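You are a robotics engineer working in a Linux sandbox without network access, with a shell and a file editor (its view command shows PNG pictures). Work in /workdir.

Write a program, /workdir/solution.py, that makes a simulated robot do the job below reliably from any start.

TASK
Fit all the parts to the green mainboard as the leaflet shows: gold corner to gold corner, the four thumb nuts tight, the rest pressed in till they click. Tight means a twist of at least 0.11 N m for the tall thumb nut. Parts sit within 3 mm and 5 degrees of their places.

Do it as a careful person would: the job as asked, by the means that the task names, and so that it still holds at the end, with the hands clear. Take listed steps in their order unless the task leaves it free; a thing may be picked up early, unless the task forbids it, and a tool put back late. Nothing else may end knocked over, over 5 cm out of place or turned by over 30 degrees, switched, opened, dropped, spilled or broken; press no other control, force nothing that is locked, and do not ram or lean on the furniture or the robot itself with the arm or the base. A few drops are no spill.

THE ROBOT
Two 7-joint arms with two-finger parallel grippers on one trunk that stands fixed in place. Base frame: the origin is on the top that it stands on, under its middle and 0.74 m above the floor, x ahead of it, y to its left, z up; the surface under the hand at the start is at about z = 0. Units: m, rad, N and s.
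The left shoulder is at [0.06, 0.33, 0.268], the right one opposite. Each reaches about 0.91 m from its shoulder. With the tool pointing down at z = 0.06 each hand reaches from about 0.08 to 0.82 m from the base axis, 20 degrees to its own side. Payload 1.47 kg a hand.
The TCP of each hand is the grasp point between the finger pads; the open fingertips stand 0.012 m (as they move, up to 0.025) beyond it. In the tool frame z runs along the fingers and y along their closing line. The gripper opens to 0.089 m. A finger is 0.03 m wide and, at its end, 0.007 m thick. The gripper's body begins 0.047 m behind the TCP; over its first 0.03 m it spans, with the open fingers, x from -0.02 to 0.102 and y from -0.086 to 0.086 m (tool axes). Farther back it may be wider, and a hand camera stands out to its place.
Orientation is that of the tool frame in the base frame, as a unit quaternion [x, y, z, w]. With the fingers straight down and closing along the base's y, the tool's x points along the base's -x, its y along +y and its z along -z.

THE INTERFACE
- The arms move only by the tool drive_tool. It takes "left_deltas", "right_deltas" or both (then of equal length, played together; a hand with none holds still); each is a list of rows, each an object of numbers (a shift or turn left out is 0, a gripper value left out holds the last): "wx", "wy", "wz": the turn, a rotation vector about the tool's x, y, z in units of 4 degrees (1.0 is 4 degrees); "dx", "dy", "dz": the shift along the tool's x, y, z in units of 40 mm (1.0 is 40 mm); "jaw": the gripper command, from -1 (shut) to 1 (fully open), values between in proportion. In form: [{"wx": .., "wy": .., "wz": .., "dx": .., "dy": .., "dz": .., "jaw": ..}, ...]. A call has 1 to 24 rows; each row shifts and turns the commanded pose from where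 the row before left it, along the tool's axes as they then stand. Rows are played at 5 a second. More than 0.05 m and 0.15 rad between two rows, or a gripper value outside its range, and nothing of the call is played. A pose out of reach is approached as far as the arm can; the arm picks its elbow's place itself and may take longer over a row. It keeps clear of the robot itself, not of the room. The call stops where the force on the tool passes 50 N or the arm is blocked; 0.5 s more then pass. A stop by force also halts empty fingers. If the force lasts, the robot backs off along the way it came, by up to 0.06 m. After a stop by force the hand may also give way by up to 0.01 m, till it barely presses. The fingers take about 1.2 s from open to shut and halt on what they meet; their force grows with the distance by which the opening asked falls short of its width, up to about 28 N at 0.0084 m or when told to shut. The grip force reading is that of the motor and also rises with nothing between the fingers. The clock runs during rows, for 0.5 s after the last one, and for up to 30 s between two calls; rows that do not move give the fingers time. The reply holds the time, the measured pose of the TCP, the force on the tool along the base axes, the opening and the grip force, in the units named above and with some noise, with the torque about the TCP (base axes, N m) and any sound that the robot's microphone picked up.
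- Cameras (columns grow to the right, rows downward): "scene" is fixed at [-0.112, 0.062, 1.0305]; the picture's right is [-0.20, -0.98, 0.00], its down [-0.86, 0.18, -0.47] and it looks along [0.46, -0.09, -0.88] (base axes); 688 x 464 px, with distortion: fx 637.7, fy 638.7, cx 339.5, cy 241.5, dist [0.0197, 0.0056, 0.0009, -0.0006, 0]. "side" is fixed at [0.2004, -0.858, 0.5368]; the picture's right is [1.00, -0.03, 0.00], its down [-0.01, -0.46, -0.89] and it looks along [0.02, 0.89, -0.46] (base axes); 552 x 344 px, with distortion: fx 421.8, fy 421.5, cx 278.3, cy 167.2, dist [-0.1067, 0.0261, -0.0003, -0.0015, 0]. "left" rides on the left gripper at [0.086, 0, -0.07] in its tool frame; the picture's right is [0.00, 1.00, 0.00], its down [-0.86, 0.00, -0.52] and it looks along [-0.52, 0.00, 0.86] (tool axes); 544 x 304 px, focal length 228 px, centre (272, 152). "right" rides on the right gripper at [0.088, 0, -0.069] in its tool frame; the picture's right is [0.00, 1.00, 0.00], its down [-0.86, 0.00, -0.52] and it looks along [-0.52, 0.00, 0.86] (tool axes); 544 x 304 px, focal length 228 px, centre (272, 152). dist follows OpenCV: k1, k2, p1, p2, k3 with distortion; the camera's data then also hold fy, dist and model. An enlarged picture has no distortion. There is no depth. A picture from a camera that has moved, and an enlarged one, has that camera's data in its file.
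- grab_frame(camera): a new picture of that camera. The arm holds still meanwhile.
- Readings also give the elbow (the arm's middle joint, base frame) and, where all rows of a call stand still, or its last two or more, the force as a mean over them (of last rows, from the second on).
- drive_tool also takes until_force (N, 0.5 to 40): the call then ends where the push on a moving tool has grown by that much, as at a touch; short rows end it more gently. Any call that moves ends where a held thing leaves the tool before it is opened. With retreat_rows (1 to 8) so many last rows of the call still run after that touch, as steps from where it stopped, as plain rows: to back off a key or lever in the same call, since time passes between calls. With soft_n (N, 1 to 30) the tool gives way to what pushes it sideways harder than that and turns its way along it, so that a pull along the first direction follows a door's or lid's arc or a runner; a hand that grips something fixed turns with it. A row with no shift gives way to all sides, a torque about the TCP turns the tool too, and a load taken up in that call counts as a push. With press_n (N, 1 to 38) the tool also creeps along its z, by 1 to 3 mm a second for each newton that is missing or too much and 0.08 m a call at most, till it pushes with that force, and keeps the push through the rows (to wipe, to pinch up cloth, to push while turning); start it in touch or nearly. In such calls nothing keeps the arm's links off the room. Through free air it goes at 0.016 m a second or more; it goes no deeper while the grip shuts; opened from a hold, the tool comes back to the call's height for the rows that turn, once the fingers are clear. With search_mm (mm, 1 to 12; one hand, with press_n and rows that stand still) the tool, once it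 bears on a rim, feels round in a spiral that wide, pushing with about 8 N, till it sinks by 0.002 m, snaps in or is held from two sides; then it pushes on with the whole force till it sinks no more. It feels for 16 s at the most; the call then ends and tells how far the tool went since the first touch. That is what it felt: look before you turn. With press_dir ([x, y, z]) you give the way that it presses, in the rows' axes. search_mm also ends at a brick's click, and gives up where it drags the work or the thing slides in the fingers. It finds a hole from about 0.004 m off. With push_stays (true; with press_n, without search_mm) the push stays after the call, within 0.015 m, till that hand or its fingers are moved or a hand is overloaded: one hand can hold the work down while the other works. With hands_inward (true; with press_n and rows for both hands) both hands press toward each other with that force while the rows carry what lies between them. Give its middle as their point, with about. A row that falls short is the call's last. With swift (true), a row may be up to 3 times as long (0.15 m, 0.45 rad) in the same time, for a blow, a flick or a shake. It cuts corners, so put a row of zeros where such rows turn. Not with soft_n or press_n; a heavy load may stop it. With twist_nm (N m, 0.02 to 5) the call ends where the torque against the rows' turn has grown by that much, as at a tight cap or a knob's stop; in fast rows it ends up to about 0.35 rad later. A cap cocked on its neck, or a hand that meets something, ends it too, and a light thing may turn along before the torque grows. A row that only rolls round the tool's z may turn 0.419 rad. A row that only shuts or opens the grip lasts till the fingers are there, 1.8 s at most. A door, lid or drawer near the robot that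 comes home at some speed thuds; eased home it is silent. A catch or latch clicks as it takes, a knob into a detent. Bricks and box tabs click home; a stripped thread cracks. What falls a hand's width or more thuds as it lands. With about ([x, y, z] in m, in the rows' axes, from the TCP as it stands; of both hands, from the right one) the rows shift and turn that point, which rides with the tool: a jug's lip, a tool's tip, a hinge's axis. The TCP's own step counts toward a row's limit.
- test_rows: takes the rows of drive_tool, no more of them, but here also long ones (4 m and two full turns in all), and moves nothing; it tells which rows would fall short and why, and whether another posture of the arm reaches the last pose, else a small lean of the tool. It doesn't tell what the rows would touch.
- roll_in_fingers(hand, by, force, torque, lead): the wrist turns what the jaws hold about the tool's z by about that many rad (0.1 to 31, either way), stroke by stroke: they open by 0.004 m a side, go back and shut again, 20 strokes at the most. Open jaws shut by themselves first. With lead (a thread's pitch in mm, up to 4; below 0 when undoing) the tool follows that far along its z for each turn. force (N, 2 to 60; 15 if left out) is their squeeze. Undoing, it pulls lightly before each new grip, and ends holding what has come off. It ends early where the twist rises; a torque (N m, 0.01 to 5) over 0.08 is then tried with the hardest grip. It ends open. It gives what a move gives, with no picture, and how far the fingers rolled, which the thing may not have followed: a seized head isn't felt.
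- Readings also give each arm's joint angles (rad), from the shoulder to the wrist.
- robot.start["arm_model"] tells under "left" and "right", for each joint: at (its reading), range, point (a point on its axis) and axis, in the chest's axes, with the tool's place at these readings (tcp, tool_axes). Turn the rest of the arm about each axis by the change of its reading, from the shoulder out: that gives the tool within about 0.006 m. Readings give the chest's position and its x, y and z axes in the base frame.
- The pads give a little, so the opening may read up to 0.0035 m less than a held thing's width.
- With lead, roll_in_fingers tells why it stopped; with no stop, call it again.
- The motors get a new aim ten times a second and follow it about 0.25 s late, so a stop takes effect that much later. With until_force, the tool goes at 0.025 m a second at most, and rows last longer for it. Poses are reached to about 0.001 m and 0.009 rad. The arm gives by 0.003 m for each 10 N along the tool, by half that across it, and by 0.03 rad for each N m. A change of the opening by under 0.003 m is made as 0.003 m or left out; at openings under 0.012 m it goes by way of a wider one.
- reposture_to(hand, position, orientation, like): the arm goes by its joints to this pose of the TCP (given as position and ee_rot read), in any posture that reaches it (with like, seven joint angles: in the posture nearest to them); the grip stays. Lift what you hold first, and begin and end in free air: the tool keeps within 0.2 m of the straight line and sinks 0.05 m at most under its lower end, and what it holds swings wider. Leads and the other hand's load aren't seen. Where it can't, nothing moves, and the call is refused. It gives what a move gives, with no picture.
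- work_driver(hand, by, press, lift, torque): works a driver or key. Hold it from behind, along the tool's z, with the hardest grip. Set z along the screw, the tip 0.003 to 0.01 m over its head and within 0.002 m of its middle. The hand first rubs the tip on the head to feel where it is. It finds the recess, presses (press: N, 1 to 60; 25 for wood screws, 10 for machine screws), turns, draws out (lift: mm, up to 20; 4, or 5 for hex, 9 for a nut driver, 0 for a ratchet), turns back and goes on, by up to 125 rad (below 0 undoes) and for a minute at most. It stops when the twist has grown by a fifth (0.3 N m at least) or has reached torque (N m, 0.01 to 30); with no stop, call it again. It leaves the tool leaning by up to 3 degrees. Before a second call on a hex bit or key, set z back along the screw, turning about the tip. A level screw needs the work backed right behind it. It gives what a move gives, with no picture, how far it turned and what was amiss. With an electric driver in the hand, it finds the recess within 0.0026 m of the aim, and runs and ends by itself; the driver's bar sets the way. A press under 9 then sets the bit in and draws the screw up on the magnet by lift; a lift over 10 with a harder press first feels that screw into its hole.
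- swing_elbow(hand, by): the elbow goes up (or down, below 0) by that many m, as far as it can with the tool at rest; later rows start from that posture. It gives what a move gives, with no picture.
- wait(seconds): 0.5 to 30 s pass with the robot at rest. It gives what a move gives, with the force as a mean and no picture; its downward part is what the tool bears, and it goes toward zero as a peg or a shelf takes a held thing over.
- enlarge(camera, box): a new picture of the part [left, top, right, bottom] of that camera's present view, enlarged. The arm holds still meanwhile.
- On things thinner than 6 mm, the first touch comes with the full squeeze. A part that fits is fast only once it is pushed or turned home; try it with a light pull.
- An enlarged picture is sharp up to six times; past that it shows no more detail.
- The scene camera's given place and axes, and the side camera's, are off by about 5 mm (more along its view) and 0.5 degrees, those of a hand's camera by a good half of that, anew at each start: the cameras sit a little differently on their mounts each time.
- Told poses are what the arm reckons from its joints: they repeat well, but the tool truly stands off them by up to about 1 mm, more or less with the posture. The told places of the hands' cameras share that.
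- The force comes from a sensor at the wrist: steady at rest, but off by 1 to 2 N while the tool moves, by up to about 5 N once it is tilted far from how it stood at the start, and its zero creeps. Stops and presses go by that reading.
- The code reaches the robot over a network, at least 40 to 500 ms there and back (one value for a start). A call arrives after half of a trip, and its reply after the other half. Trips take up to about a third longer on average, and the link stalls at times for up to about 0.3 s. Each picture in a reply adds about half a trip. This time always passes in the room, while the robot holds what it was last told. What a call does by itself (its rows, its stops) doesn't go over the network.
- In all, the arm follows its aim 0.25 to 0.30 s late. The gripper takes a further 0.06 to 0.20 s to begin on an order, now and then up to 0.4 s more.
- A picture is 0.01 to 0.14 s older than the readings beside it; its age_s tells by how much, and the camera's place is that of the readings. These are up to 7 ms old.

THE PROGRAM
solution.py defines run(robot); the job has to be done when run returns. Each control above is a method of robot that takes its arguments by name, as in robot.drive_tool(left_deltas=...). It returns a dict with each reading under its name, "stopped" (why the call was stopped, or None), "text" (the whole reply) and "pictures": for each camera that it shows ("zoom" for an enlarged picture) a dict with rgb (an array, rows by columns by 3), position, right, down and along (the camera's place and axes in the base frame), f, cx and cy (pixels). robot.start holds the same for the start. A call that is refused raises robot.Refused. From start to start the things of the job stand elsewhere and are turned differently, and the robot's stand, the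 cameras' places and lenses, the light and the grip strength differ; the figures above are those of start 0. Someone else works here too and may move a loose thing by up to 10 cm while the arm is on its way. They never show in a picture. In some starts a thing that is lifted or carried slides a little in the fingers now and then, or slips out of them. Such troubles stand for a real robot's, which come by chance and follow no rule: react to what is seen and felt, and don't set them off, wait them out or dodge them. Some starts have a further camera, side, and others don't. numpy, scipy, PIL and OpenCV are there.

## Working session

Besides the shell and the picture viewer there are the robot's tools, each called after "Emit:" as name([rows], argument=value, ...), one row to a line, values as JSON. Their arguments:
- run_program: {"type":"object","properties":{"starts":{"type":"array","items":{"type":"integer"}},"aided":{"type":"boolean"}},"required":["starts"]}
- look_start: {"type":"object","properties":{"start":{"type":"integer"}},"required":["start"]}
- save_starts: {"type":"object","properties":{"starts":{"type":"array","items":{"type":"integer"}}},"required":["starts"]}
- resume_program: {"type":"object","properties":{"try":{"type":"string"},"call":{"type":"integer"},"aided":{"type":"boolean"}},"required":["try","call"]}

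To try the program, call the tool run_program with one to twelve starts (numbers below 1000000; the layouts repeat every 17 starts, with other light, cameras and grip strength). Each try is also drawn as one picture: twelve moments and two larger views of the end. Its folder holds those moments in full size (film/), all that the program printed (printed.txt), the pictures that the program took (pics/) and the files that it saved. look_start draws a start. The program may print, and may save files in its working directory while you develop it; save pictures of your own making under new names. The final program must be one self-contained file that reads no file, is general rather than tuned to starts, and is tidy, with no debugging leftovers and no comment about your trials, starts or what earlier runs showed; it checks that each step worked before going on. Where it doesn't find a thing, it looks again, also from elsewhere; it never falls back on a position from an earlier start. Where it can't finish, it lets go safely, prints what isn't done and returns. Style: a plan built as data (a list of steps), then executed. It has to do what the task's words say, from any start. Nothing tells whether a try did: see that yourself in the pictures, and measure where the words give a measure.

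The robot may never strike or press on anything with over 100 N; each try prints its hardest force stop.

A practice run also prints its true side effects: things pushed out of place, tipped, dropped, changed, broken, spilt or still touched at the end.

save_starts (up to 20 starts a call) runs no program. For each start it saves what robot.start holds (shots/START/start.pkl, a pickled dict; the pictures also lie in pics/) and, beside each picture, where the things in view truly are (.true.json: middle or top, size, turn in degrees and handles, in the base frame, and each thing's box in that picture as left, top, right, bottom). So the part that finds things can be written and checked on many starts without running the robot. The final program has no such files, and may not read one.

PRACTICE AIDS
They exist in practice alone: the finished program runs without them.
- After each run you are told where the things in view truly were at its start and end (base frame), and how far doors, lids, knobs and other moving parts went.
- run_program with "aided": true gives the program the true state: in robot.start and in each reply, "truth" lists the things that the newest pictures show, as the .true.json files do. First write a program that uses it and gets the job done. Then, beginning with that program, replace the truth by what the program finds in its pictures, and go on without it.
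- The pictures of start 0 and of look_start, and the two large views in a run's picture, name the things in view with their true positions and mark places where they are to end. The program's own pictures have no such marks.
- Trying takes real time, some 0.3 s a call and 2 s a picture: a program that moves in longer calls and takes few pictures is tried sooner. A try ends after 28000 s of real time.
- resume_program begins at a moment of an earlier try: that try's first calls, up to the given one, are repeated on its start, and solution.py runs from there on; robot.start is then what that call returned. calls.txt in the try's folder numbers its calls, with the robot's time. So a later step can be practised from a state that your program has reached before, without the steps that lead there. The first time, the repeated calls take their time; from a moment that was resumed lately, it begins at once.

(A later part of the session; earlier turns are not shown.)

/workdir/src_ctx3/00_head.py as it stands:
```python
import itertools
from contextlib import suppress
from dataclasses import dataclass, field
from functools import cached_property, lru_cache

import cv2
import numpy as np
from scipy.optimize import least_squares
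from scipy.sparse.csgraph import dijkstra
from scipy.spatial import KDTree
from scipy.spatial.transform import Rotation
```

```bash
cd /workdir; cat src/00_head.py src/10_geometry.py src/20_arm.py
```

```text
import heapq
import itertools
from contextlib import suppress
from dataclasses import dataclass, replace
from functools import cached_property, lru_cache, partial
from types import SimpleNamespace

import cv2
import numpy as np
from scipy.optimize import least_squares
from scipy.sparse.csgraph import dijkstra
from scipy.spatial import KDTree
from scipy.spatial.transform import Rotation
# ---------------------------------------------------------------------------
# Geometry. Lengths are in mm throughout; poses are 4 x 4 matrices.
# ---------------------------------------------------------------------------

X, Y, Z = np.eye(3)


def pose(R=None, p=(0, 0, 0)):
    T = np.eye(4)
    if R is not None:
        T[:3, :3] = R
    T[:3, 3] = p
    return T


def shift(x=0.0, y=0.0, z=0.0):
    return pose(None, (x, y, z))


def rotation(axis, degrees):
    return Rotation.from_rotvec(np.radians(degrees) * np.asarray(axis, float)).as_matrix()


def turn(axis, degrees):
    return pose(rotation(axis, degrees))


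def inverse(T):
    return pose(T[:3, :3].T, -T[:3, :3].T @ T[:3, 3])


def apply(T, points):
    return np.asarray(points, float) @ T[:3, :3].T + T[:3, 3]


def step_pose(v):
    """The pose of a shift v[:3] and a rotation vector v[3:]."""
    return pose(Rotation.from_rotvec(v[3:6]).as_matrix(), v[:3])


def rotvec(R):
    return Rotation.from_matrix(R).as_rotvec()


def angle_between(A, B):
    return np.degrees(np.linalg.norm(rotvec(A[:3, :3].T @ B[:3, :3])))


def distance(A, B):
    return np.linalg.norm(A[:3, 3] - B[:3, 3])


def dot(a, b):
    return np.einsum("...i,...i", a, b)


def length(v):
    return np.sqrt(dot(v, v))


def unit(v):
    v = np.asarray(v, float)
    return v / (length(v)[..., None] + 1e-12)


def bounds_of(points, margin):
    columns = np.ascontiguousarray(points.reshape(-1, 3).T)
    return columns.min(1) - margin, columns.max(1) + margin


def shuffled(values):
    return np.random.default_rng(0).permutation(values)


def box(x0, x1, y0, y1, z0, z1, colour=""):
    return (x0, x1, y0, y1, z0, z1, colour, False)


def block(x, y, wide, deep, z0, z1, colour=""):
    return box(x - wide / 2, x + wide / 2, y - deep / 2, y + deep / 2, z0, z1, colour)


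def rod(x, y, diameter, z0, z1, colour=""):
    return block(x, y, diameter, diameter, z0, z1, colour)[:-1] + (True,)


def frame(x, y, wide, deep, wall, z0, z1, colour):
    """Four walls round an opening."""
    a, b = (wide - wall) / 2, (deep - wall) / 2
    return ([block(x + s * a, y, wall, deep, z0, z1, colour) for s in (-1, 1)]
            + [block(x, y + s * b, wide, wall, z0, z1, colour) for s in (-1, 1)])


class Shape:
    """A union of boxes and upright rods, with sample points along its edges."""

    def __init__(self, solids, step=2.0):
        self.solids = list(solids)
        bounds = np.array([s[:6] for s in solids], float).reshape(-1, 3, 2)
        self.mid = bounds.mean(2)
        self.half = (bounds[:, :, 1] - bounds[:, :, 0]) / 2
        self.colour = np.array([s[6] for s in solids])
        self.round = np.array([s[7] for s in solids])
        self.low, self.high = bounds[:, :, 0].min(0), bounds[:, :, 1].max(0)
        self.centre, self.extent = (self.low + self.high) / 2, self.high - self.low
        self.radius = length(self.extent) / 2
        self.step = step

    def distances(self, points, which=slice(None)):
        """Signed distance of each point from each solid."""
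        x, y, z = (np.abs(points[..., i, None] - self.mid[which, i]) for i in range(3))
        is_round = self.round[which]
        if is_round.any():
            x, y = np.where(is_round, np.sqrt(x * x + y * y), x), np.where(is_round, -1e3, y)
        x, y, z = (d - half for d, half in zip((x, y, z), self.half[which].T))
        outside = np.sqrt(sum(np.maximum(d, 0) ** 2 for d in (x, y, z)))
        return outside + np.minimum(np.maximum(np.maximum(x, y), z), 0)

    def distance(self, points):
        return self.distances(points).min(-1)

    def hides(self, points, eye):
        """Whether the shape stands between each point and the eye."""
        if not len(points):
            return np.zeros(0, bool)
        middle = points.mean(0)
        sight, towards = eye - middle, self.mid - middle
        aside = towards - np.clip(towards @ sight / (sight @ sight), 0, 1)[:, None] * sight
        k = length(aside) < length(self.half) + length(points - middle).max()
        if not k.any():
            return np.zeros(len(points), bool)
        half, is_round = self.half[k], self.round[k]
        o = points[:, None] - self.mid[k]
        d = (eye - points + 1e-9)[:, None]
        enter, leave = np.zeros(o.shape[:2]), np.ones(o.shape[:2])
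        for i in range(3):
            a, b = (-half[:, i] - o[..., i]) / d[..., i], (half[:, i] - o[..., i]) / d[..., i]
            enter, leave = np.maximum(enter, np.minimum(a, b)), np.minimum(leave, np.maximum(a, b))
        if is_round.any():
            o, d = o[:, is_round, :2], d[..., :2]
            dd, od = dot(d, d), dot(o, d)
            root = np.sqrt(np.maximum(od ** 2 - dd * (dot(o, o) - half[is_round, 0] ** 2), 0))
            enter[:, is_round] = np.maximum(enter[:, is_round], (-od - root) / dd)
            leave[:, is_round] = np.minimum(leave[:, is_round], (-od + root) / dd)
        return (leave > enter).any(1)

    def _along(self, extent):
        n = max(1, int(round(extent / self.step)))
        return (np.arange(n) + 0.5) / n * 2 - 1

    @cached_property
    def edges(self):
        """Points on the edges in random order, with both face normals and a way out.

        Where like edges crowd together, as on fins, they are sampled more thinly.
        """
        rows = []
        for k, half in enumerate(self.half):
            if self.round[k]:
                a = np.pi * self._along(max(2 * np.pi * half[0], 10 * self.step))
                rows += [(k, r + s * Z, r, s * Z) for s in (-1, 1)
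                         for r in np.outer(np.cos(a), X) + np.outer(np.sin(a), Y)]
                continue
            for i, (t, m, n) in enumerate(((X, Y, Z), (Y, Z, X), (Z, X, Y))):
                if 2 * half[i] > 0.45 * self.step:
                    rows += [(k, u * t + a * m + b * n, a * m, b * n) for a in (-1, 1)
                             for b in (-1, 1) for u in self._along(2 * half[i])]
        k, u, m, n = (np.array(column) for column in zip(*rows))
        points = self.mid[k] + self.half[k] * u
        alike = self.colour[k][:, None] == self.colour
        beside = [self.distances(points + 0.12 * s * (m - n)) < 0 for s in (1, -1)]
        buried = self.distance(points + 0.12 * (m + n)) < 0
        filled = [b.any(1) for b in beside]
        seam = ((beside[0] | beside[1]) & alike).any(1) & (filled[0] ^ filled[1]) & ~buried
        keep = np.flatnonzero(~seam & ~(buried & filled[0] & filled[1]))
        lines = np.c_[points, 99 * np.abs(np.cross(m, n)), 99 * (m + n)][keep]
        crowd = KDTree(lines).query_ball_point(lines, 9, return_length=True) * self.step / 18
        keep = shuffled(keep[shuffled(len(keep)) * crowd < 1.3 * len(keep)])
        out = np.where(buried[:, None], np.where(filled[0][:, None], n - m, m - n), m + n)
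        return points[keep], np.cross(m, n)[keep], out[keep], m[keep], n[keep]

    def outline(self, eye, most):
        """About that many edge points seen from eye, with their directions and weights."""
        points, tangent, out, m, n = (column[:2 * most] for column in self.edges)
        sight = unit(eye - points)
        facing = np.minimum(dot(m, sight), dot(n, sight))
        columns = [(points, tangent, out, np.where(facing < 0, 1.0, np.minimum(3 * facing, 0.6)))]
        for j in np.flatnonzero(self.round & (self.half[:, 2] > 0.3)):
            v = (eye - self.mid[j])[:2]
            spread = np.arccos(min(1.0, self.half[j, 0] / (np.hypot(*v) + 1e-9)))
            heights = self._along(2 * self.half[j, 2] * len(points) / len(self.edges[0]))
            a = np.repeat(np.arctan2(v[1], v[0]) + np.array([-spread, spread]), len(heights))
            r = np.stack([np.cos(a), np.sin(a), 0 * a], 1)
            up = np.outer(np.r_[heights, heights], Z)
            columns.append((self.mid[j] + self.half[j] * (r + up), 0 * r + Z, r, np.ones(len(r))))
        points, tangent, out, weight = (np.concatenate(column) for column in zip(*columns))
        seen = ~self.hides(points + 0.06 * out, eye)
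        return points[seen], tangent[seen], weight[seen]

    def bulk(self, eye):
        """How large the shape looks from eye, as a weight of about 1."""
        faces = np.prod(self.extent) / self.extent
        return (faces @ np.abs(unit(eye - self.centre)) / np.linalg.norm(faces)) ** 0.3

    def patches(self, eye, most):
        """Up to that many surface points seen from eye, with their colours and weights."""
        points, colours, normals = (column[:4 * most] for column in self.skin)
        facing = dot(normals, unit(eye - points))
        seen = np.flatnonzero(facing > 0.15)
        seen = seen[~self.hides(points[seen] + 0.05 * normals[seen], eye)][:most]
        return points[seen], colours[seen], facing[seen]

    @cached_property
    def skin(self):
        """Points on the surface with their colours and normals, the rare colours early."""
        rows = []
        for k, (mid, half) in enumerate(zip(self.mid, self.half)):
            ticks = [h * self._along(2 * h) for h in half]
            for i, axis in enumerate((X, Y, Z)):
                for s in (-1, 1):
                    face = ticks[:i] + [[s * half[i]]] + ticks[i + 1:]
                    p = np.stack(np.meshgrid(*face), -1).reshape(-1, 3)
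                    normal = np.tile(s * axis, (len(p), 1))
                    if self.round[k]:
                        p[:, :2] = unit(p[:, :2]) * np.abs(p[:, :2]).max(1, keepdims=True)
                        normal = normal if i == 2 else unit(p * [1, 1, 0])
                    rows.append((mid + p, np.full(len(p), k), normal))
        points, k, normals = (np.concatenate(column) for column in zip(*rows))
        colours = self.colour[k]
        outer = np.flatnonzero((self.nearness(points + 0.03 * normals, 1) > 0) & (colours != ""))
        _, group, counts = np.unique(colours[outer], return_inverse=True, return_counts=True)
        outer = outer[np.argsort(shuffled(len(outer)) * np.sqrt(counts[group]))]
        return points[outer], colours[outer], normals[outer]

    @cached_property
    def wire(self):
        """Points along the edges of all solids, corners included."""
        points = []
        for mid, half, is_round in zip(self.mid, self.half, self.round):
            step = max(3.0, min(half.min() / 2, half.max() / 8, 15))
            ticks = [np.linspace(-h, h, 1 + int(np.ceil(2 * h / step))) for h in half]
            if is_round:
                a = np.linspace(0, 2 * np.pi, 12, endpoint=False)
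                points += [mid + np.stack([half[0] * np.cos(a), half[0] * np.sin(a), 0 * a + z], 1)
                           for z in ticks[2]]
                continue
            for i in range(3):
                lines = [t if j == i else t[[0, -1]] for j, t in enumerate(ticks)]
                points.append(mid + np.stack(np.meshgrid(*lines), -1).reshape(-1, 3))
        return np.unique(np.concatenate(points).round(2), axis=0)

    @cached_property
    def balls(self):
        """Rows of centre and radius: spheres that cover the shape."""
        rows = []
        for mid, half in zip(self.mid, self.half):
            n = np.ceil(half / max(17, half.min()) - 1e-6).astype(int)
            cells = np.meshgrid(*[((np.arange(k) + 0.5) / k * 2 - 1) * h for k, h in zip(n, half)])
            rows += [(*(mid + c), 0.9 * np.linalg.norm(half / n))
                     for c in np.stack(cells, -1).reshape(-1, 3)]
        return np.array(rows)

    def nearness(self, points, enough):
        """Each point's distance from the shape, told only up to enough."""
        result = np.array(np.broadcast_to(enough, points.shape[:-1]), float)
        x, y, z = (np.abs(points[..., i] - self.centre[i]) - self.extent[i] / 2 for i in range(3))
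        near = (x < result) & (y < result) & (z < result)
        if near.any():
            p, best = points[near], result[near]
            low, high = bounds_of(p, best.max())
            which = np.flatnonzero(((self.mid + self.half > low)
                                    & (self.mid - self.half < high)).all(1))
            for chunk in np.array_split(which, 1 + len(which) * len(p) // 100000):
                if len(chunk):
                    best = np.minimum(best, self.distances(p, chunk).min(-1))
            result[near] = best
        return result


def gap(shape, T, things, enough=3.0):
    """The distance of the shape at T from the nearest of the posed shapes, up to enough."""
    for other, P in things:
        M = inverse(P) @ T
        if (length(apply(M, shape.centre) - other.centre) < shape.radius + other.radius + enough
                and other.distance(apply(M, shape.balls[:, :3])).min() < shape.balls[:, 3].max() + 5 + enough):
            enough = min(other.nearness(apply(M, shape.wire), enough).min(),
                         shape.nearness(apply(inverse(M), other.wire), enough).min())
    return enough


def nearness(points, things, enough):
    """Each point's distance from the nearest of the posed shapes, up to enough."""
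    result = np.array(np.broadcast_to(enough, points.shape[:-1]), float)
    low, high = bounds_of(points, np.max(enough))
    for shape, T in things:
        centre = apply(T, shape.centre)
        if length(centre - np.clip(centre, low, high)) < shape.radius:
            result = shape.nearness(apply(inverse(T), points), result)
    return result


def best_first(options):
    """Pursue the options, always the cheapest so far.

    An option yields ever higher bounds on its cost, and at last a result that has a cost.
    So does this.
    """
    heap = [(0.0, n, option) for n, option in enumerate(options)]
    while heap:
        cost, n, option = heapq.heappop(heap)
        if hasattr(option, "cost"):
            yield option
            return
        yield cost
        outcome = next(option, np.inf)
        if hasattr(outcome, "cost"):
            heapq.heappush(heap, (outcome.cost, n, outcome))
        elif outcome < np.inf:
            heapq.heappush(heap, (max(cost, outcome), n, option))


def choose(options, limit=16.0):
    """The cheapest result that the options lead to, or None."""
    for outcome in best_first(options):
        if hasattr(outcome, "cost"):
            return outcome
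        if outcome > limit:
            break
    return None
# ---------------------------------------------------------------------------
# The arms and grippers
# ---------------------------------------------------------------------------

SIDES = ("left", "right")
SHOULDER = {"left": np.array([60.0, 330, 268]), "right": np.array([60.0, -330, 268])}
JOINT_SIGN = {"left": np.array([-1.0, 1, -1, -1, -1, 1, -1]),
              "right": np.array([1.0, 1, 1, -1, 1, 1, 1])}
JOINT_ZERO = np.array([0, 0, 0, np.pi, 0, 0, 0])
JOINT_LOW = np.array([-3.054, -2.024, -3.054, -0.052, -3.054, -1.658, -3.054])
JOINT_HIGH = np.array([3.054, 2.059, 3.054, 3.159, 3.054, 3.106, 3.054])
LINKS = ((0, 0, 0), (0, -1, 0), (0, 1, 293), (52.5, 1, 0), (77.5, 1, 342.5), (0, 1, 0),
         (76, -1, 246.8))
TWISTS = {k: turn(X, 90 * k) for k in (-1, 0, 1)}

# Spheres round the right arm: link, centre in that link's frame, radius. The left is its mirror image.
ARM_BALLS = np.array([
    (1, 0, 0, 0, 68), (1, 0, 0, 68, 60), (1, 0, -80, 60, 62), (2, 0, 0, -145, 60),
    (2, 5, 0, -72, 62), (3, 0, 0, -25, 58), (3, 0, 0, 60, 58), (3, 35, -55, 70, 58),
    (3, 70, -110, 35, 58), (3, 77, -170, 0, 52), (4, 0, 42, -118, 50), (4, 0, 66, -50, 52),
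    (5, 0, 0, 38, 50), (5, 0, 0, -38, 50), (5, 76, 5, 0, 54), (5, 76, 60, 0, 46)], float)
BALL_LINKS, BALL_RADII = ARM_BALLS[:, 0].astype(int), ARM_BALLS[:, 4]
BALL_CENTRES = {"right": ARM_BALLS[:, 1:4],
                "left": ARM_BALLS[:, 1:4] * np.where(BALL_LINKS[:, None] % 2, [1, 1, -1], [1, -1, 1])}
UPPER_ARM, FOREARM, WRIST = slice(0, 5), slice(3, None), slice(12, None)

# The robot's standing parts: the post on its swivel, and the two columns.
TRUNK = Shape(
    [rod(0, 0, 98, 0, 40), block(0, 0, 76, 76, 40, 92), box(-120, 69, -26, 26, 90, 118),
     box(-160, 20, -22, 22, 118, 700)]
    + [rod(60, y, diameter, 0, top) for y in (-330, 330)
       for diameter, top in ((128, 14), (106, 190))])

# The hand camera in the tool's frame, as its maker gives it.
LENS = pose(np.array([[0, 1, 0], [-0.8566, 0, -0.516], [-0.516, 0, 0.8566]]).T, (87, 0, -70))
FULL_OPENING = 89.0
PAD_HALF = 16.0


def tip(width):
    """How far the fingertips stand beyond the TCP at this opening."""
    return np.sqrt(55 ** 2 - (width / 2 - 9) ** 2) - 30


@lru_cache(None)
def _fingers(width):
    w, t = width / 2, tip(width)
    finger = [(PAD_HALF, w, w + 7, t - 41, t), (8, w + 7, w + 13.5, t - 56, t - 8),
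              (14, w + 6, w + 30, t - 66, t - 43), (14, w + 20, w + 50, t - 82, t - 56)]
    return Shape([box(-x, x, *sorted((s * y0, s * y1)), z0, z1)
                  for x, y0, y1, z0, z1 in finger for s in (-1, 1)])


@lru_cache(None)
def _gripper(width):
    return Shape(_fingers(width).solids + [
        box(-27, 27, -51, 51, -75, -46), box(-36, 36, -51, 51, -150, -75),
        box(-56, -33, -17, 17, -120, -80), box(75, 108, -15, 15, -98, -65),
        box(35, 85, -7, 7, -128, -92), rod(0, 0, 78, -190, -150)])


def fingers(width):
    """The shape of the two fingers in the tool's frame."""
    return _fingers(round(float(np.clip(width, 0, FULL_OPENING)) * 2) / 2)


def gripper(width):
    """The whole gripper's shape in the tool's frame."""
    return _gripper(round(float(np.clip(width, 0, FULL_OPENING)) * 2) / 2)


def link_poses(side, joints):
    """The frames of the seven links; the last is the tool's."""
    angles = np.asarray(joints) * JOINT_SIGN[side] + JOINT_ZERO
    T, frames = pose(None, SHOULDER[side]), []
    for i, (a, twist, d) in enumerate(LINKS):
        M = np.zeros(angles.shape[:-1] + (4, 4))
        M[..., 0, 0] = M[..., 1, 1] = np.cos(angles[..., i])
        M[..., 1, 0] = np.sin(angles[..., i])
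        M[..., 0, 1] = -M[..., 1, 0]
        M[..., 2:, 2:] = [[1, d], [0, 1]]
        T = T @ TWISTS[twist] @ shift(a) @ M
        frames.append(T)
    return np.stack(frames, -3)


def postures(side, T, last=np.linspace(-2.9, 2.9, 90), margin=0.15):
    """Sets of joint angles that bring the tool to T, for these angles of the last joint."""
    R = T[:3, :3]
    (_, _, upper), (a3, _, _), (a4, _, fore), _, (a6, _, tool) = LINKS[2:]
    c7 = last * JOINT_SIGN[side][6]
    s, c = np.sin(c7)[:, None], np.cos(c7)[:, None]
    x6, z6 = c * R[:, 0] - s * R[:, 1], -s * R[:, 0] - c * R[:, 1]
    v = T[:3, 3] - tool * R[:, 2] - a6 * x6 - SHOULDER[side]
    l1, l2 = np.hypot(upper, a3), np.hypot(a4, fore)
    found = []
    with np.errstate(invalid="ignore"):
        c4 = (np.arctan2(a3 * fore + upper * a4, a3 * a4 - upper * fore)
              - np.arccos((dot(v, v) - l1 ** 2 - l2 ** 2) / (2 * l1 * l2)))
        s4, k4 = np.sin(c4)[:, None], np.cos(c4)[:, None]
        across, along = a4 + a3 * k4 + upper * s4, fore + a3 * s4 - upper * k4
        flat = v - dot(v, z6)[:, None] * z6
        share = along / np.linalg.norm(flat, axis=1, keepdims=True)
        for wrist in (1, -1):
            z5 = share * unit(flat) + wrist * np.sqrt(1 - share ** 2) * np.cross(z6, unit(flat))
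            x4 = (v - along * z5) / across
            z4 = np.cross(z5, x4)
            x3, z3 = k4 * x4 + s4 * z5, s4 * x4 - k4 * z5
            c5 = np.arctan2(dot(z6, x4), -dot(z6, z4))
            x5 = np.cos(c5)[:, None] * x4 + np.sin(c5)[:, None] * z4
            c6 = np.arctan2(dot(x6, z5), dot(x6, x5))
            for g in (1, -1):
                found.append(np.stack([
                    np.arctan2(g * z3[:, 1], g * z3[:, 0]), g * np.arccos(z3[:, 2]),
                    np.arctan2(g * np.cross(z3, x3)[:, 2], -g * x3[:, 2]), c4, c5, c6, c7], 1))
        q = (np.vstack(found) - JOINT_ZERO) * JOINT_SIGN[side]
        return q[((q > JOINT_LOW + margin) & (q < JOINT_HIGH - margin)).all(1)]


def strain(joints):
    """How awkward each posture is: near a limit, twisted, stretched or with the wrist straight."""
    room = np.minimum(joints - JOINT_LOW, JOINT_HIGH - joints)
    q = np.moveaxis(joints, -1, 0)
    return (4 * (np.maximum(0.55 - room, 0) ** 2).sum(-1) + 0.25 * q[2] ** 2 + 0.06 * q[4] ** 2
            + 0.02 * q[6] ** 2 + 2.5 * np.clip(0.45 - q[5], 0, 1) + 1.5 * np.maximum(0.9 - q[3], 0)
            + np.maximum(np.abs(q[1]) - 0.7, 0) + np.maximum(np.abs(q[0]) - 1.9, 0))
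```

```bash
cd /workdir; cat src/40_models.py
```

```text
# ---------------------------------------------------------------------------
# The things. In the board's frame x runs to the right, y away from the reader
# of its print and z up from the bench. A part's origin is the middle of its foot.
# ---------------------------------------------------------------------------

PCB_TOP = 28.0
CORNERS = [(i, j) for i in (-1, 1) for j in (-1, 1)]
CPU_AT = np.array([31.0, -40.0])
STUDS = [CPU_AT + (34 * i, 29 * j) for i, j in CORNERS]
MEMORY_SLOTS = [(x, -38.0) for x in (-33, -57, -81, -105)]


def socket(x, y, wide, deep, top, colour, wall=1.3):
    return frame(x, y, wide, deep, wall, PCB_TOP, top, colour)


def cpu_guides():
    x, y = CPU_AT
    return [block(x + i * a, y + j * b, wide, deep, PCB_TOP, 35.1,
                  "gold" if i == j == -1 else "black") for i, j in CORNERS
            for a, b, wide, deep in ((17.25, 21.5, 10.7, 2.2), (21.5, 17.25, 2.2, 10.7))]


def fins(count, wide, deep, thickness, z0, z1, colour):
    ends = (wide - thickness) / 2
    return [block(x, 0, thickness, deep, z0, z1, colour) for x in np.linspace(-ends, ends, count)]


BOARD = Shape(
    [box(-120.5, 123.5, -110, 110, 26.4, PCB_TOP, "green"),
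     block(*CPU_AT, 31, 31, PCB_TOP, 32.2, "gold"), rod(9.5, 58, 20, PCB_TOP, 32.6, "metal"),
     box(83, 109, 92.8, 102, PCB_TOP, 38.4, "black"),
     box(103.4, 124.5, -74, -40, PCB_TOP, 41.5, "blue")]
    + [box(103.4, 124.5, y0, y1, PCB_TOP, top, "metal")
       for y0, y1, top in ((-17.2, 2, 55), (-38.3, -22.3, 44.5), (-96, -80, 55))]
    + socket(-100, 94, 15.2, 7.9, 35.7, "white") + socket(-100, 56, 21.5, 8.3, 35.7, "orange")
    + socket(5, 94, 17.2, 9.7, 38.7, "yellow") + socket(51, 97, 18.4, 9.3, 35.7, "purple")
    + socket(75, 64, 40.7, 7.9, 36.4, "black") + socket(37, 27, 90.7, 8, 36.5, "blue")
    + socket(-51, 66, 44.3, 34.3, 33.3, "black") + socket(31, -98, 62.2, 16.5, 33.3, "black")
    + [block(*at, 7.6, 139.8, PCB_TOP, 34.9, "black") for at in MEMORY_SLOTS] + cpu_guides()
    + [rod(*at, d, z0, z1, "metal") for at in STUDS
       for d, z0, z1 in ((8, PCB_TOP, 39.75), (5, 39.75, 53.35))]
    + [block(85.1, y, 8.3, 8.3, PCB_TOP, 34.8, "black") for y in range(-78, 0, 12)]
    + [rod(95.9, y, 6, PCB_TOP, 35.6, "metal") for y in range(-78, 0, 12)], step=4)

# The mat that carries the board, with its tray and the parts' holders.
MAT = Shape([box(-316, 324, -125, 125, 0, 10)])
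TRAY = Shape([box(-127, 130, -119, 119, 10, 26)])
PEDESTAL = Shape([block(-289.9, -79.7, 22, 22, 10, 22)])
HOLDERS = Shape(
    PEDESTAL.solids + [block(1.5 + 135 * i, 108 * j, 7, 36, 10, 24) for i, j in CORNERS]
    + [block(1.5 + 119 * i, 123.5 * j, 26, 5, 10, 24) for i, j in CORNERS]
    + [block(x, y, wide, deep, 10, top) for x, y, wide, deep, top in (
        (172.3, 85.4, 29, 16, 18.6), (217.3, 85.4, 26, 17, 18.8), (260.4, 85.4, 24.5, 17.2, 21.6),
        (302.1, 85.4, 23, 15.8, 18.3), (-243.4, 50, 104, 21, 19), (-233.4, 95.9, 54, 21, 19),
        (196, -24.7, 49, 9, 17), (196, -84.1, 49, 9, 17))]
    + [block(-163 - 28 * k, -48, 12.5, 140, 10, 17.7) for k in range(4)]
    + [rod(x, y, 4.6, 10, 19.7) for x in (263.6, 307.6) for y in (-34.4, -84.4)])

# The room that the things beside the mat take up: a box of rags, a glove and another job.
NEIGHBOURS = Shape(
    [box(342, 540, 3, 272, 0, 97), box(365, 515, 30, 245, 0, 140), box(-500, -338, -90, 70, 0, 45),
     box(540, 1200, 20, 350, 0, 400), box(520, 1200, -300, 20, 0, 130)])

WALLS = Shape([box(-900, -630, -1000, 700, 0, 1200), box(-900, 1500, 425, 700, 0, 1200)])

LEAFLET = Shape([box(-210, 210, 0, 3, 0, 297, "white")], step=12)
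LEAFLET_LEAN = turn(X, -29)

# The room that is kept clear of as long as the leaflet, the parts or the bench are not yet seen.
LEAFLET_ROOM = Shape([box(-320, 330, y, 420, 0, top) for y, top in ((135, 90), (185, 180), (235, 270))])
PARTS_ROOM = Shape([box(-400, 400, -200, 200, 0, 60)])
UNSEEN = Shape([box(x, 1000, y, 1000, 0, top) for x, y, top in (
    (140, -900, 150), (460, -900, 300), (690, -900, 1200), (-900, 580, 1200))])


@dataclass(eq=False)
class Kind:
    """A kind of part.

    Each grip is a solid and the axis along which the jaws span it. Each rest is a direction
    of the part that can point up as it lies. Mouth is the height at which it meets its socket.
    Symmetry is the number of ways round that it fits, or 0 for any. Guises is the number of
    ways round that look alike but for its last solid, a coloured mark. Least is the merit that
    a close look at it must reach; it is higher for those that other things resemble.
    """
    name: str
    colour: str
    solids: list
    grips: list
    rests: list
    mouth: float
    symmetry: int = 2
    bulk: list = None
    mass: float = 0.02
    guises: int = 1
    least: float = 0.25

    @cached_property
    def shape(self):
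        """As the cameras see it."""
        size = Shape(self.solids).radius
        return Shape(self.solids, step=float(np.clip(size / 16, 1.2, 3.5)))

    @cached_property
    def body(self):
        """As the fingers meet it."""
        return Shape(self.bulk or self.solids)

    @cached_property
    def blade(self):
        """The way along its plug, of length 0 for a square plug and 1 for a thin one."""
        extent = Shape(self.solids[:1]).extent[:2]
        return np.eye(3)[extent.argmax()] * (1 - extent.min() / extent.max())

    @property
    def pitch(self):
        """The size of the cells in which to search for it."""
        return 1.2 if self.shape.radius < 35 else 2.0

    @lru_cache(None)
    def stances(self, leaning):
        """Poses in which it can rest on the level 0 over the origin, or also lean there."""
        lean = min(25, 800 / self.shape.radius)
        leans = [np.eye(3)] + [rotation(axis, lean) for axis in (X, -X, Y, -Y) if leaning]
        poses = []
        for up, R in itertools.product(unit(self.rests), leans):
            T = pose(R @ Rotation.align_vectors([Z], [up])[0].as_matrix()) @ shift(*-self.shape.centre)
            T[2, 3] -= apply(T, self.body.wire)[:, 2].min()
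            ways = self.symmetry if abs(up[2]) > 0.99 else 1
            poses += [turn(Z, yaw) @ T for yaw in range(0, 360 // (ways or 4), 10 if ways else 45)]
        return np.array(poses)


def module(name, colour, plug, wide, deep, height, mouth):
    case = block(0, 0, wide, deep, plug[2], height, colour)
    pins = block(0, 0, *plug[:2], 0, plug[2], "black")
    middle = 0.41 * plug[2] + 0.59 * height
    label = block(0, 0, 15.2, deep + 0.1, middle - 4.5, middle + 4.5)
    grips = [(case, 1), (case, 0), (block(0, 0, *plug[:2], 0, height), 2)]
    return Kind(name, colour, [pins, case, label], grips, [Z, Y, X], mouth, bulk=[pins, case],
                least=0.36)


def heat_sink(name, colour, count, wide, deep, height, mass):
    whole = block(0, 0, wide, deep, 0, height, colour)
    return Kind(name, colour, [block(0, 0, wide, deep, 0, 5.5, colour)]
                + fins(count, wide, deep, 1.6, 5.5, height, colour),
                [(whole, 1), (whole, 0), (whole, 2)], [Z, Y, -Z] + [X] * (wide < 50), 33.3,
                bulk=[whole], mass=mass, least=0.38)


PROCESSOR = Kind(
    "processor", "metal",
    [block(0, 0, 38, 38, 0, 1.5, "green"), block(0, 0, 32.4, 32.4, 1.5, 5, "metal"),
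     box(-15.9, -10.9, -15.9, -10.9, 4.9, 5.06, "gold")],
    [(block(0, 0, 38, 38, 0, 5), axis) for axis in (0, 1)], [Z, -Z], 35.1, symmetry=1,
    bulk=[block(0, 0, 38, 38, 0, 5)], guises=4)
BLUE_SINK = heat_sink("blue heat sink", "blue", 11, 40, 30, 19, 0.03)
NARROW_SINK = heat_sink("narrow heat sink", "metal", 16, 58, 12, 22, 0.03)
COPPER_SINK = Kind(
    "copper heat sink", "copper",
    [block(0, 0, 84, 76, 4, 7, "copper"), block(0, 0, 32, 32, 0, 4, "copper")]
    + fins(15, 50, 75, 1.2, 7, 29, "copper")
    + [rod(34 * i, 29 * j, 6.2, 6.95, 7.05) for i, j in CORNERS],
    [(block(0, 0, 50, 75, 7, 29), 0), (block(0, 0, 50, 75, 7, 29), 1)], [Z, -Z, Y], 49.4, mass=0.36,
    bulk=[block(0, 0, 84, 76, 4, 7), block(0, 0, 32, 32, 0, 4), block(0, 0, 50, 75, 7, 29)])
NUT = Kind(
    "thumb nut", "metal",
    [rod(0, 0, 10.6, 0, 2, "metal"), rod(0, 0, 9.1, 2, 27.5, "metal"),
     rod(0, 0, 19.6, 27.5, 42, "metal")],
    [(rod(0, 0, 20, 28, 42), 0), (rod(0, 0, 11, 0, 28), 0), (block(0, 0, 8, 8, 0, 42), 2)],
    [X + 0.16 * Z, Z, -Z], 53.35, symmetry=0, mass=0.03,
    bulk=[rod(0, 0, 20, 28, 42), rod(0, 0, 11, 0, 28)])
MEMORY = Kind(
    "memory stick", "red",
    [block(0, 0, 1.4, 133, 0, 31), block(0, 0, 6.6, 128.5, 6.8, 31.7, "red"),
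     box(-3.35, 3.35, -51.5, 7.6, 12.3, 25), box(-3.36, 3.36, 38.3, 58.3, 19.2, 31.76, "white")],
    [(block(0, 0, 6.8, 128, 7, 32), 0), (block(0, 0, 1.4, 128, 0, 32), 2)], [Z, X, -X], 34.9,
    symmetry=1, guises=2, bulk=[block(0, 0, 1.4, 133, 0, 31), block(0, 0, 6.8, 128.5, 6.8, 32)])
SECURITY = module("security module", "purple", (13, 4, 7), 18.7, 9.6, 31, 35.7)
KEY = module("licence key", "yellow", (12, 4.5, 10.5), 18, 9, 46, 38.7)
BOOT = module("boot module", "orange", (16, 3, 7), 25.8, 9, 39, 35.7)
BEEPER = Kind(
    "beeper", "white",
    [block(0, 0, 10, 2.6, 0, 7, "black"), rod(0, 0, 15.9, 7, 21.8, "white"),
     rod(0, 0, 2.7, 21.75, 21.85)],
    [(rod(0, 0, 16, 7, 22), 0), (block(0, 0, 10, 1.9, 0, 22), 2)], [Z, X, Y, X + Y, X - Y, -Z], 35.7,
    least=0.45)
GRAPHICS = Kind(
    "graphics card", "blue",
    [block(0, 0, 84.5, 1.6, 0, 7.5, "gold"), box(-61, 86.5, -0.8, 0.8, 7.5, 61.4, "black"),
     box(-58, 58.8, -6.5, 6.5, 9, 61.4, "black"), box(-45, 48.3, -7.5, 7.5, 53.7, 61.9, "blue"),
     box(72, 86.5, -2.5, 7.3, 15, 30.6, "metal"), box(72, 86.5, -2.5, 7.3, 37, 53.7, "metal"),
     box(86.5, 87.5, -3, 14.8, 7.5, 69.6, "metal"), box(87.5, 96.5, -3, 14.8, 68.6, 69.6, "metal")],
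    [(box(-45, 48, -7.5, 7.5, 40, 62), 1), (box(-42, 42, -0.8, 0.8, 0, 62), 2)], [Z, Y, -Y], 36.5,
    symmetry=1, mass=0.15)
NETWORK = Kind(
    "network card", "green",
    [block(0, 0, 34.6, 1.6, 0, 7.5), box(-34, 48, -0.8, 0.8, 7.5, 51.4, "green"),
     box(-23.9, 8, -4.9, 4.9, 15.9, 49.2, "metal"), box(48, 49, -2.9, 15, 7.5, 59.5, "metal"),
     box(49, 58, -2.9, 15, 58.5, 59.5, "metal")]
    + [box(12, 22.8, -3.6, 3.6, z, z + 13, "black") for z in (16.5, 34)]
    + [box(27, 48, -5, 5, z, z + 16, "metal") for z in (13.8, 32.6)],
    [(box(-24, 8, -5, 5, 16, 49), 1), (box(-17, 17, -0.8, 0.8, 0, 51.4), 2),
     (box(-34, -18, -0.8, 0.8, 7.5, 51.4), 2)], [Z, Y, -Y], 36.4, symmetry=1, mass=0.04)


# The kinds that are easiest to tell come first, so that they are not taken for the others.
KINDS = [COPPER_SINK, GRAPHICS, MEMORY, NETWORK, BLUE_SINK, KEY, BOOT, SECURITY, PROCESSOR, BEEPER,
         NARROW_SINK, NUT]


@dataclass(frozen=True)
class Step:
    """Fit one part of this kind at this seat on the board, as this picture of the leaflet shows.

    It is only laid in, pushed till it clicks, laid in and then pressed, or screwed down.
    """
    picture: int
    kind: Kind
    seat: tuple
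    fastening: str


PLAN = [
    Step(2, PROCESSOR, (*CPU_AT, 31.2), "press"),
    Step(3, BLUE_SINK, (-51, 66, 29.3), "click"),
    Step(3, NARROW_SINK, (31, -98, 29.3), "click"),
    Step(4, COPPER_SINK, (*CPU_AT, 36.3), "lay"),
    *[Step(5, NUT, (*STUDS[k], 43.6), "screw") for k in (0, 3, 1, 2)],
    *[Step(6, MEMORY, (*at, 29.2), "click") for at in MEMORY_SLOTS],
    Step(7, SECURITY, (51, 97, 29.1), "click"),
    Step(7, KEY, (5, 94, 29.1), "click"),
    Step(7, BEEPER, (-99.7, 94, 29.8), "click"),
    Step(7, BOOT, (-100, 56, 29.1), "click"),
    Step(8, GRAPHICS, (37, 27, 29.6), "click"),
    Step(8, NETWORK, (75, 64, 30), "click"),
]
```

```bash
cd /workdir; cat src/50_hands.py
```

```text
# ---------------------------------------------------------------------------
# What is known of the bench, and moving the hands over it
# ---------------------------------------------------------------------------

CLEARANCE = 14.0
FLOOR = 40.0
STANDOFF = 55.0
NO_TOOL = np.zeros((0, 4))
WAITING_PLACES = ((340, 420, 380, 20, 0), (190, 600, 400, 65, 0), (40, 640, 400, 95, 0),
                  (330, 400, 600, 15, 45))
WAITING_POSTURE = {"left": (-0.2, -0.6, -0.1, 2.1, 0, 1.6, 0), "right": (-0.5, -0.6, 0.1, 2.1, 0, 1.6, 0)}
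JOINT_WEIGHTS = np.array([1.0, 1.0, 0.7, 0.7, 0.35, 0.35, 0.2])


class Setback(Exception):
    """Something did not go as planned, and the step has to be taken up afresh."""


@dataclass(eq=False)
class Part:
    kind: Kind
    pose: np.ndarray
    step: Step = None
    fast: bool = False
    misses: int = 0
    moves: int = 0

    @property
    def centre(self):
        return apply(self.pose, self.kind.shape.centre)


class Bench:
    """The robot's last readings, and the things that have been seen on the bench."""

    def __init__(self, robot):
        self.robot, self.reply = robot, robot.start
        self.cameras = robot.start["pictures"]
        self.board = None
        self.camera_error = np.eye(4)
        self.fixtures = [(TRUNK, np.eye(4))]
        self.parts, self.mirages, self.traces = [], [], []
        self.clicks = 0
        self.hands = [Hand(self, side) for side in SIDES]
        self.rng = np.random.default_rng(0)

    def call(self, control, **arguments):
        CALLS[0] += 1  # DEV
        try:
            reply = getattr(self.robot, control)(**arguments)
        except self.robot.Refused as refusal:
            raise Setback(f"the robot refused {control}: {refusal}") from None
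        self.reply = {**self.reply, **reply}
        self.clicks += any(line.startswith("heard") and ("snap" in line or "click" in line)
                           for line in reply["text"].splitlines())
        for hand in self.hands:
            if hand.held:
                hand.held.pose = hand.pose @ hand.hold
        return reply

    def furnish(self, board, leaflet):
        self.board = board
        self.fixtures = [(TRUNK, np.eye(4)), leaflet] + [
            (shape, board) for shape in (BOARD, TRAY, MAT, HOLDERS, NEIGHBOURS, WALLS)]

    def things(self, but=()):
        return self.fixtures + [(p.kind.body, p.pose) for p in self.parts if p not in but]

    def loose(self, kind=None):
        return [p for p in self.parts if p.step is None and kind in (None, p.kind)]

    def missing(self, kind):
        return sum(s.kind is kind for s in PLAN) - sum(p.kind is kind for p in self.parts)

    def lose(self, part, mirage=False):
        """Forget the part, but for the place at which to look for it first, or not to see it again."""
        self.parts.remove(part)
        self.traces.append(apply(inverse(self.board), part.centre)[:2])
        self.mirages += [(part.kind, part.centre)] * mirage

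    def level(self, point):
        """The height on which a thing would lie at this point."""
        x, y, _ = apply(inverse(self.board), point)
        return max((z for shape, z in ((MAT, 12), (TRAY, PCB_TOP), (PEDESTAL, 22))
                    if shape.distance(np.array([x, y, 10])) <= 0), default=0)


def moved_balls(T, shape):
    return np.c_[apply(T, shape.balls[:, :3]), shape.balls[:, 3]]


def apart(centres, radii, other_centres, other_radii):
    """For each set of spheres, its least distance from the other spheres."""
    squares = (dot(centres, centres)[..., None] + dot(other_centres, other_centres)[..., None, :]
               - 2 * centres @ other_centres.swapaxes(-1, -2))
    return (np.sqrt(np.abs(squares)) - radii[:, None] - other_radii).min((-1, -2))


class Hand:
    """One arm with its gripper and camera.

    Its aim is the pose that it was last told; its trail are the postures that it came by.
    """

    def __init__(self, bench, side):
        self.bench, self.side = bench, side
        self.bias = np.zeros(3)
        self.camera_error = np.eye(4)
        self.held, self.hold, self.span, self.setbacks = None, None, 0.0, 0
        self.aim, self.trail, self.refused = self.pose, [], []

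    def reading(self, name):
        return np.array(self.bench.reply[f"{self.side}_{name}"], float)

    @property
    def other(self):
        return self.bench.hands[1 - SIDES.index(self.side)]

    @property
    def pose(self):
        return pose(Rotation.from_quat(self.reading("ee_rot")).as_matrix(),
                    1000 * self.reading("position") + self.bias)

    @property
    def joints(self):
        return self.reading("joint angles")

    @property
    def width(self):
        return 1000 * float(self.reading("grip_width"))

    @property
    def tool_balls(self):
        """Spheres round the gripper and what it holds, in the tool's frame."""
        rows = gripper(self.width).balls
        return np.vstack([rows, moved_balls(self.hold, self.held.kind.body)]) if self.held else rows

    @property
    def shoulder(self):
        """The spheres round that part of the arm which is in the way even as it waits."""
        return tuple(column[:3] for column in self.balls(WAITING_POSTURE[self.side], NO_TOOL))

    def balls(self, joints, tool=None):
        """Centres and radii of spheres round the arm and its tool."""
        tool = self.tool_balls if tool is None else tool
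        frames = link_poses(self.side, joints)
        links = frames[..., BALL_LINKS, :3, :]
        centres = (links[..., :3] @ BALL_CENTRES[self.side][..., None])[..., 0] + links[..., 3]
        ends = tool[:, :3] @ frames[..., 6, :3, :3].swapaxes(-1, -2) + frames[..., 6, None, :3, 3]
        return np.concatenate([centres, ends], -2), np.r_[BALL_RADII, tool[:, 3]]

    def balls_at(self, *postures):
        """The spheres for all of these postures together."""
        return tuple(np.concatenate(column) for column in zip(*map(self.balls, postures)))

    def screens(self):
        """The shapes with which the arm and its gripper can stand in a camera's way."""
        links = Shape([rod(x, y, 1.7 * r, z - 0.8 * r, z + 0.8 * r)
                       for (x, y, z), r in zip(*self.balls(self.joints, NO_TOOL))])
        return [(links, np.eye(4)), (gripper(self.width), self.pose)]

    def clearance(self, joints, tool=None, partner=None, floor=0.0):
        """How much room each posture leaves; partner is the other arm's spheres."""
        centres, radii = self.balls(joints, tool)
        points, size = centres[:, FOREARM], radii[FOREARM]
        room = np.minimum(nearness(points, self.bench.things([self.held]), size + 2 * CLEARANCE),
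                          points[..., 2] - floor)
        return np.minimum.reduce([
            (room - size).min(1), apart(centres, radii, *(partner or self.other.balls(self.other.joints))),
            apart(centres[:, WRIST], radii[WRIST], centres[:, UPPER_ARM], radii[UPPER_ARM])])

    def posture(self, T, near=None, tool=None, partner=None, room=CLEARANCE / 2):
        """The best free posture that puts the tool at T, and its cost; None if there is none."""
        start, pull = (self.joints, 0.04) if near is None else (near, 6.0)

        def rated(*last):
            q = postures(self.side, shift(*-self.bias) @ T, *last)
            return q, (strain(q) + pull * (((q - start) * JOINT_WEIGHTS) ** 2).sum(1)
                       + sum(3.0 * (np.abs(q - goal).max(1) < 0.3) for goal in self.refused))

        q, cost = rated()
        if near is not None and len(q):
            finer, costs = rated(q[cost.argmin(), 6] + np.arange(-12, 13) * 0.005)
            q, cost = np.vstack([q, finer[costs.argmin()]]), np.r_[cost, costs.min()]
        best = np.argsort(cost)[:30:2] if near is None else np.argsort(cost)[:4]
        if not len(best):
            return None
        free = self.clearance(q[best], tool, partner)
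        cost = np.where(free > room, cost[best] + np.maximum(1.5 * CLEARANCE - free, 0) / 20, np.inf)
        return (q[best[cost.argmin()]], cost.min()) if cost.min() < 8 else None

    def gate(self, T, joints, way, tool=None, partner=None):
        """The nearest pose from T along the way at which the tool is in free air, and its posture."""
        for reach in range(0, 101, 20):
            P = shift(*reach * way) @ T
            found = self.posture(P, joints, tool, partner, room=5)
            if found:
                return P, found[0]
        return None

    def waypoints(self, start, goal, partner):
        """Postures by which a route might lead, the likeliest first."""
        yield from (q for q in self.trail if np.abs(q - start).max() > 0.1)
        for q in (start, goal):
            T = shift(*self.bias) @ link_poses(self.side, q)[6]
            for way in (Z, -T[:3, 2], unit(Z - X), unit(Z + 2 * X)):
                found = [q]
                for far in (40, 100, 170, 240):
                    found = found and self.posture(shift(*far * way) @ T, found[0], partner=partner)
                    yield from found[:1] if found else ()
            for share in (0.4, 1.0):
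                yield np.r_[q[:4] + share * (WAITING_POSTURE[self.side][:4] - q[:4]), q[4:]]
        rng = self.bench.rng
        blends = start + np.clip(rng.uniform(-0.3, 1.3, (120, 1)), 0, 1) * (goal - start)
        yield from np.clip(blends + rng.normal(0, 0.35, (120, 7)) - 0.2 * np.eye(7)[1],
                           JOINT_LOW + 0.15, JOINT_HIGH - 0.15)

    def route(self, goal, effort=250, partner=None):
        """Postures that lead clear of everything from the present one to the goal, or None."""
        start = self.joints
        ends = link_poses(self.side, np.array([start, goal]))[:, 6]
        lowest = min((centres[:, 2] - radii).min() for centres, radii in map(self.balls, (start, goal)))
        floor = np.clip(lowest - CLEARANCE, 0, FLOOR)
        room = partial(self.clearance, partner=partner, floor=floor)
        slack = room(np.array([start, goal])) - 1

        def passable(a, b):
            way = np.linspace(a, b, 4 + int(45 * np.abs((b - a) * JOINT_WEIGHTS).sum()))
            tool = link_poses(self.side, way)[:, 6]
            gone = np.linalg.norm(tool[:, None, :3, 3] - ends[:, :3, 3], axis=-1)
            needed = np.minimum(CLEARANCE, (slack + 0.12 * gone).min(1))
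            return (room(way) > needed).all()

        if slack[1] < 0:
            return None
        if passable(start, goal):
            return [goal]
        if not effort:
            return None
        nodes = np.vstack([start, goal, *self.waypoints(start, goal, partner)])
        nodes = np.vstack([nodes[:2], nodes[2:][room(nodes[2:]) > CLEARANCE][:60]])
        lengths = np.linalg.norm((nodes[:, None] - nodes) * JOINT_WEIGHTS, axis=-1) + 0.3
        lengths[0, 1] = lengths[1, 0] = 0
        checked = set()
        for _ in range(effort):
            before = dijkstra(lengths, indices=1, return_predecessors=True)[1]
            path = [0]
            while before[path[-1]] >= 0:
                path.append(before[path[-1]])
            if len(path) == 1:
                break
            for edge in zip(path, path[1:]):
                if edge not in checked and not passable(*nodes[list(edge)]):
                    lengths[edge] = lengths[edge[::-1]] = 0
                    break
                checked.add(edge)
            else:
                return list(nodes[path[1:]])
        return None

    def swing(self, goal, T=None, halvings=2):
        """Go straight by the joints, in stretches that keep the tool near its line."""
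        way = np.linspace(self.joints, goal, 15)
        tool = link_poses(self.side, way)[:, 6]
        p = tool[:, :3, 3]
        told = tool[-1] if T is None else shift(*-self.bias) @ T
        reply = None
        if (length(p - np.linspace(p[0], p[-1], 15)).max() < 110 and np.abs(goal - way[0])[:6].max() < 1.7
                and p[:, 2].min() > min(p[0, 2], p[-1, 2]) - 25):
            try:
                reply = self.bench.call(
                    "reposture_to", hand=self.side, position=(told[:3, 3] / 1000).tolist(),
                    orientation=Rotation.from_matrix(told[:3, :3]).as_quat().tolist(), like=goal.tolist())
            except Setback:
                say('REFUSED', self.side, halvings, way[0].round(3).tolist(), goal.round(3).tolist(), 'other', self.other.joints.round(3).tolist())  # DEV
                halvings -= 1
                if halvings < 0:
                    self.refused.append(goal)
                    raise
        if reply is None:
            self.swing(way[7], None, halvings)
            return self.swing(goal, T, halvings)
        self.settle(reply, shift(*self.bias) @ told)
        if np.abs(self.joints - goal).max() > 0.15: say('OFF GOAL', (self.joints - goal).round(2))  # DEV
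        if reply["stopped"]:
            raise Setback(f"the {self.side} arm was stopped: {reply['stopped']}")

    def travel(self, T, route):
        """Go through free air along the route, which ends at the pose T."""
        self.trail = [self.joints, *route, *self.trail][:8]
        for q in route[:-1]:
            self.swing(q)
        self.swing(route[-1], T)

    def settle(self, reply, aim):
        """Note where a move has left the hand, and whether it still has its load."""
        stopped = reply["stopped"] or ""
        self.aim = self.pose if stopped and "row's line" not in stopped else aim
        log(self, reply, aim)  # DEV
        if self.held and ("left the tool" in stopped or self.width < 0.5 * self.span):
            part, self.held = self.held, None
            self.bench.lose(part)
            raise Setback(f"the {part.kind.name} slipped out of the fingers")

    def slide(self, T, step=12.0, rest=2, **options):
        """Move the tool along a straight line to T."""
        twist = rotvec(self.aim[:3, :3].T @ T[:3, :3])
        way = T[:3, 3] - self.aim[:3, 3]
        count = max(min(np.linalg.norm(way) / step, 24 - rest), np.linalg.norm(twist) / 0.05, 1)
        count = min(int(np.ceil(count)), 24 - rest)
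        rows, R = [], self.aim[:3, :3]
        for _ in range(count):
            values = np.r_[R.T @ way / 40, np.degrees(twist) / 4] / count
            rows.append(dict(zip(("dx", "dy", "dz", "wx", "wy", "wz"), values.tolist())))
            R = R @ Rotation.from_rotvec(twist / count).as_matrix()
        reply = self.bench.call("drive_tool", **{f"{self.side}_deltas": rows + [{}] * rest}, **options)
        if reply["stopped"]:
            gone = unit(way) * (unit(way) @ (self.pose - self.aim)[:3, 3])
            T = self.pose if length(twist) > 0.03 else shift(*gone) @ self.aim
        self.settle(reply, T)

    def set_opening(self, width):
        jaw = float(np.clip(2 * width / FULL_OPENING - 1, -1, 1))
        self.settle(self.bench.call("drive_tool", **{f"{self.side}_deltas": [{"jaw": jaw}]}), self.aim)

    def enter(self, T, joints, way):
        """Travel to the nearest free pose along the way from T; an idle other arm makes room."""
        other = self.other
        gate = self.gate(T, joints, way, partner=None if other.held else other.shoulder)
        for place in (0, 1, 3) if gate else ():
            if not other.held:
                with suppress(Setback):
                    other.stand_by(self.balls_at(joints, gate[1]), place)
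            route = self.clearance(joints[None], NO_TOOL)[0] > 0 and self.route(gate[1])
            if route:
                return self.travel(gate[0], route)
        self.refused.append(joints)
        raise Setback(f"no room for the {self.side} hand to come near")

    def advance(self, T, **options):
        """Slide to T, ready to stop at a touch; tell whether the tool got there."""
        if distance(self.aim, T) > 0.1 or angle_between(self.aim, T) > 0.1:
            self.slide(T, **{"step": 4.0, "until_force": 7.0, **options})
        return distance(self.pose, T) < 3

    def adjust(self, T, **options):
        """Advance to where a new look at a held part calls for; a great turn needs a new plan."""
        if angle_between(self.aim, T) > 10:
            raise Setback("the part has turned in the fingers")
        return self.advance(T, **options)

    def withdraw(self, least, way=None):
        """Back off along the way or the fingers, at least so far, into free air."""
        way = -self.pose[:3, 2] if way is None else way
        T = shift(*least * way) @ self.aim
        self.slide((self.gate(T, self.joints, way) or (T,))[0], step=8.0, rest=0)

    def let_go(self, opening):
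        self.held = None
        self.set_opening(opening)
        self.withdraw(STANDOFF)

    def stand_by(self, partner=None, first=0, insist=True):
        """Take the arm out of the way, to its own side; if need be, an idle other arm goes first."""
        s = 1 if self.side == "left" else -1
        for x, y, z, yaw, pitch in WAITING_PLACES[first:]:
            T = shift(x, s * y, z) @ turn(Z, s * yaw) @ turn(Y, -pitch) @ turn(X, 180)
            found = self.posture(T, partner=partner, room=CLEARANCE)
            if found and np.abs(self.joints - found[0]).max() < 0.15:
                return
            route = found and self.route(found[0])
            if route:
                return self.travel(T, route)
        if insist and not self.other.held:
            self.other.stand_by(insist=False)
            return self.stand_by(partner, first, False)
        raise Setback(f"no free way for the {self.side} arm to a place where it can wait")
```

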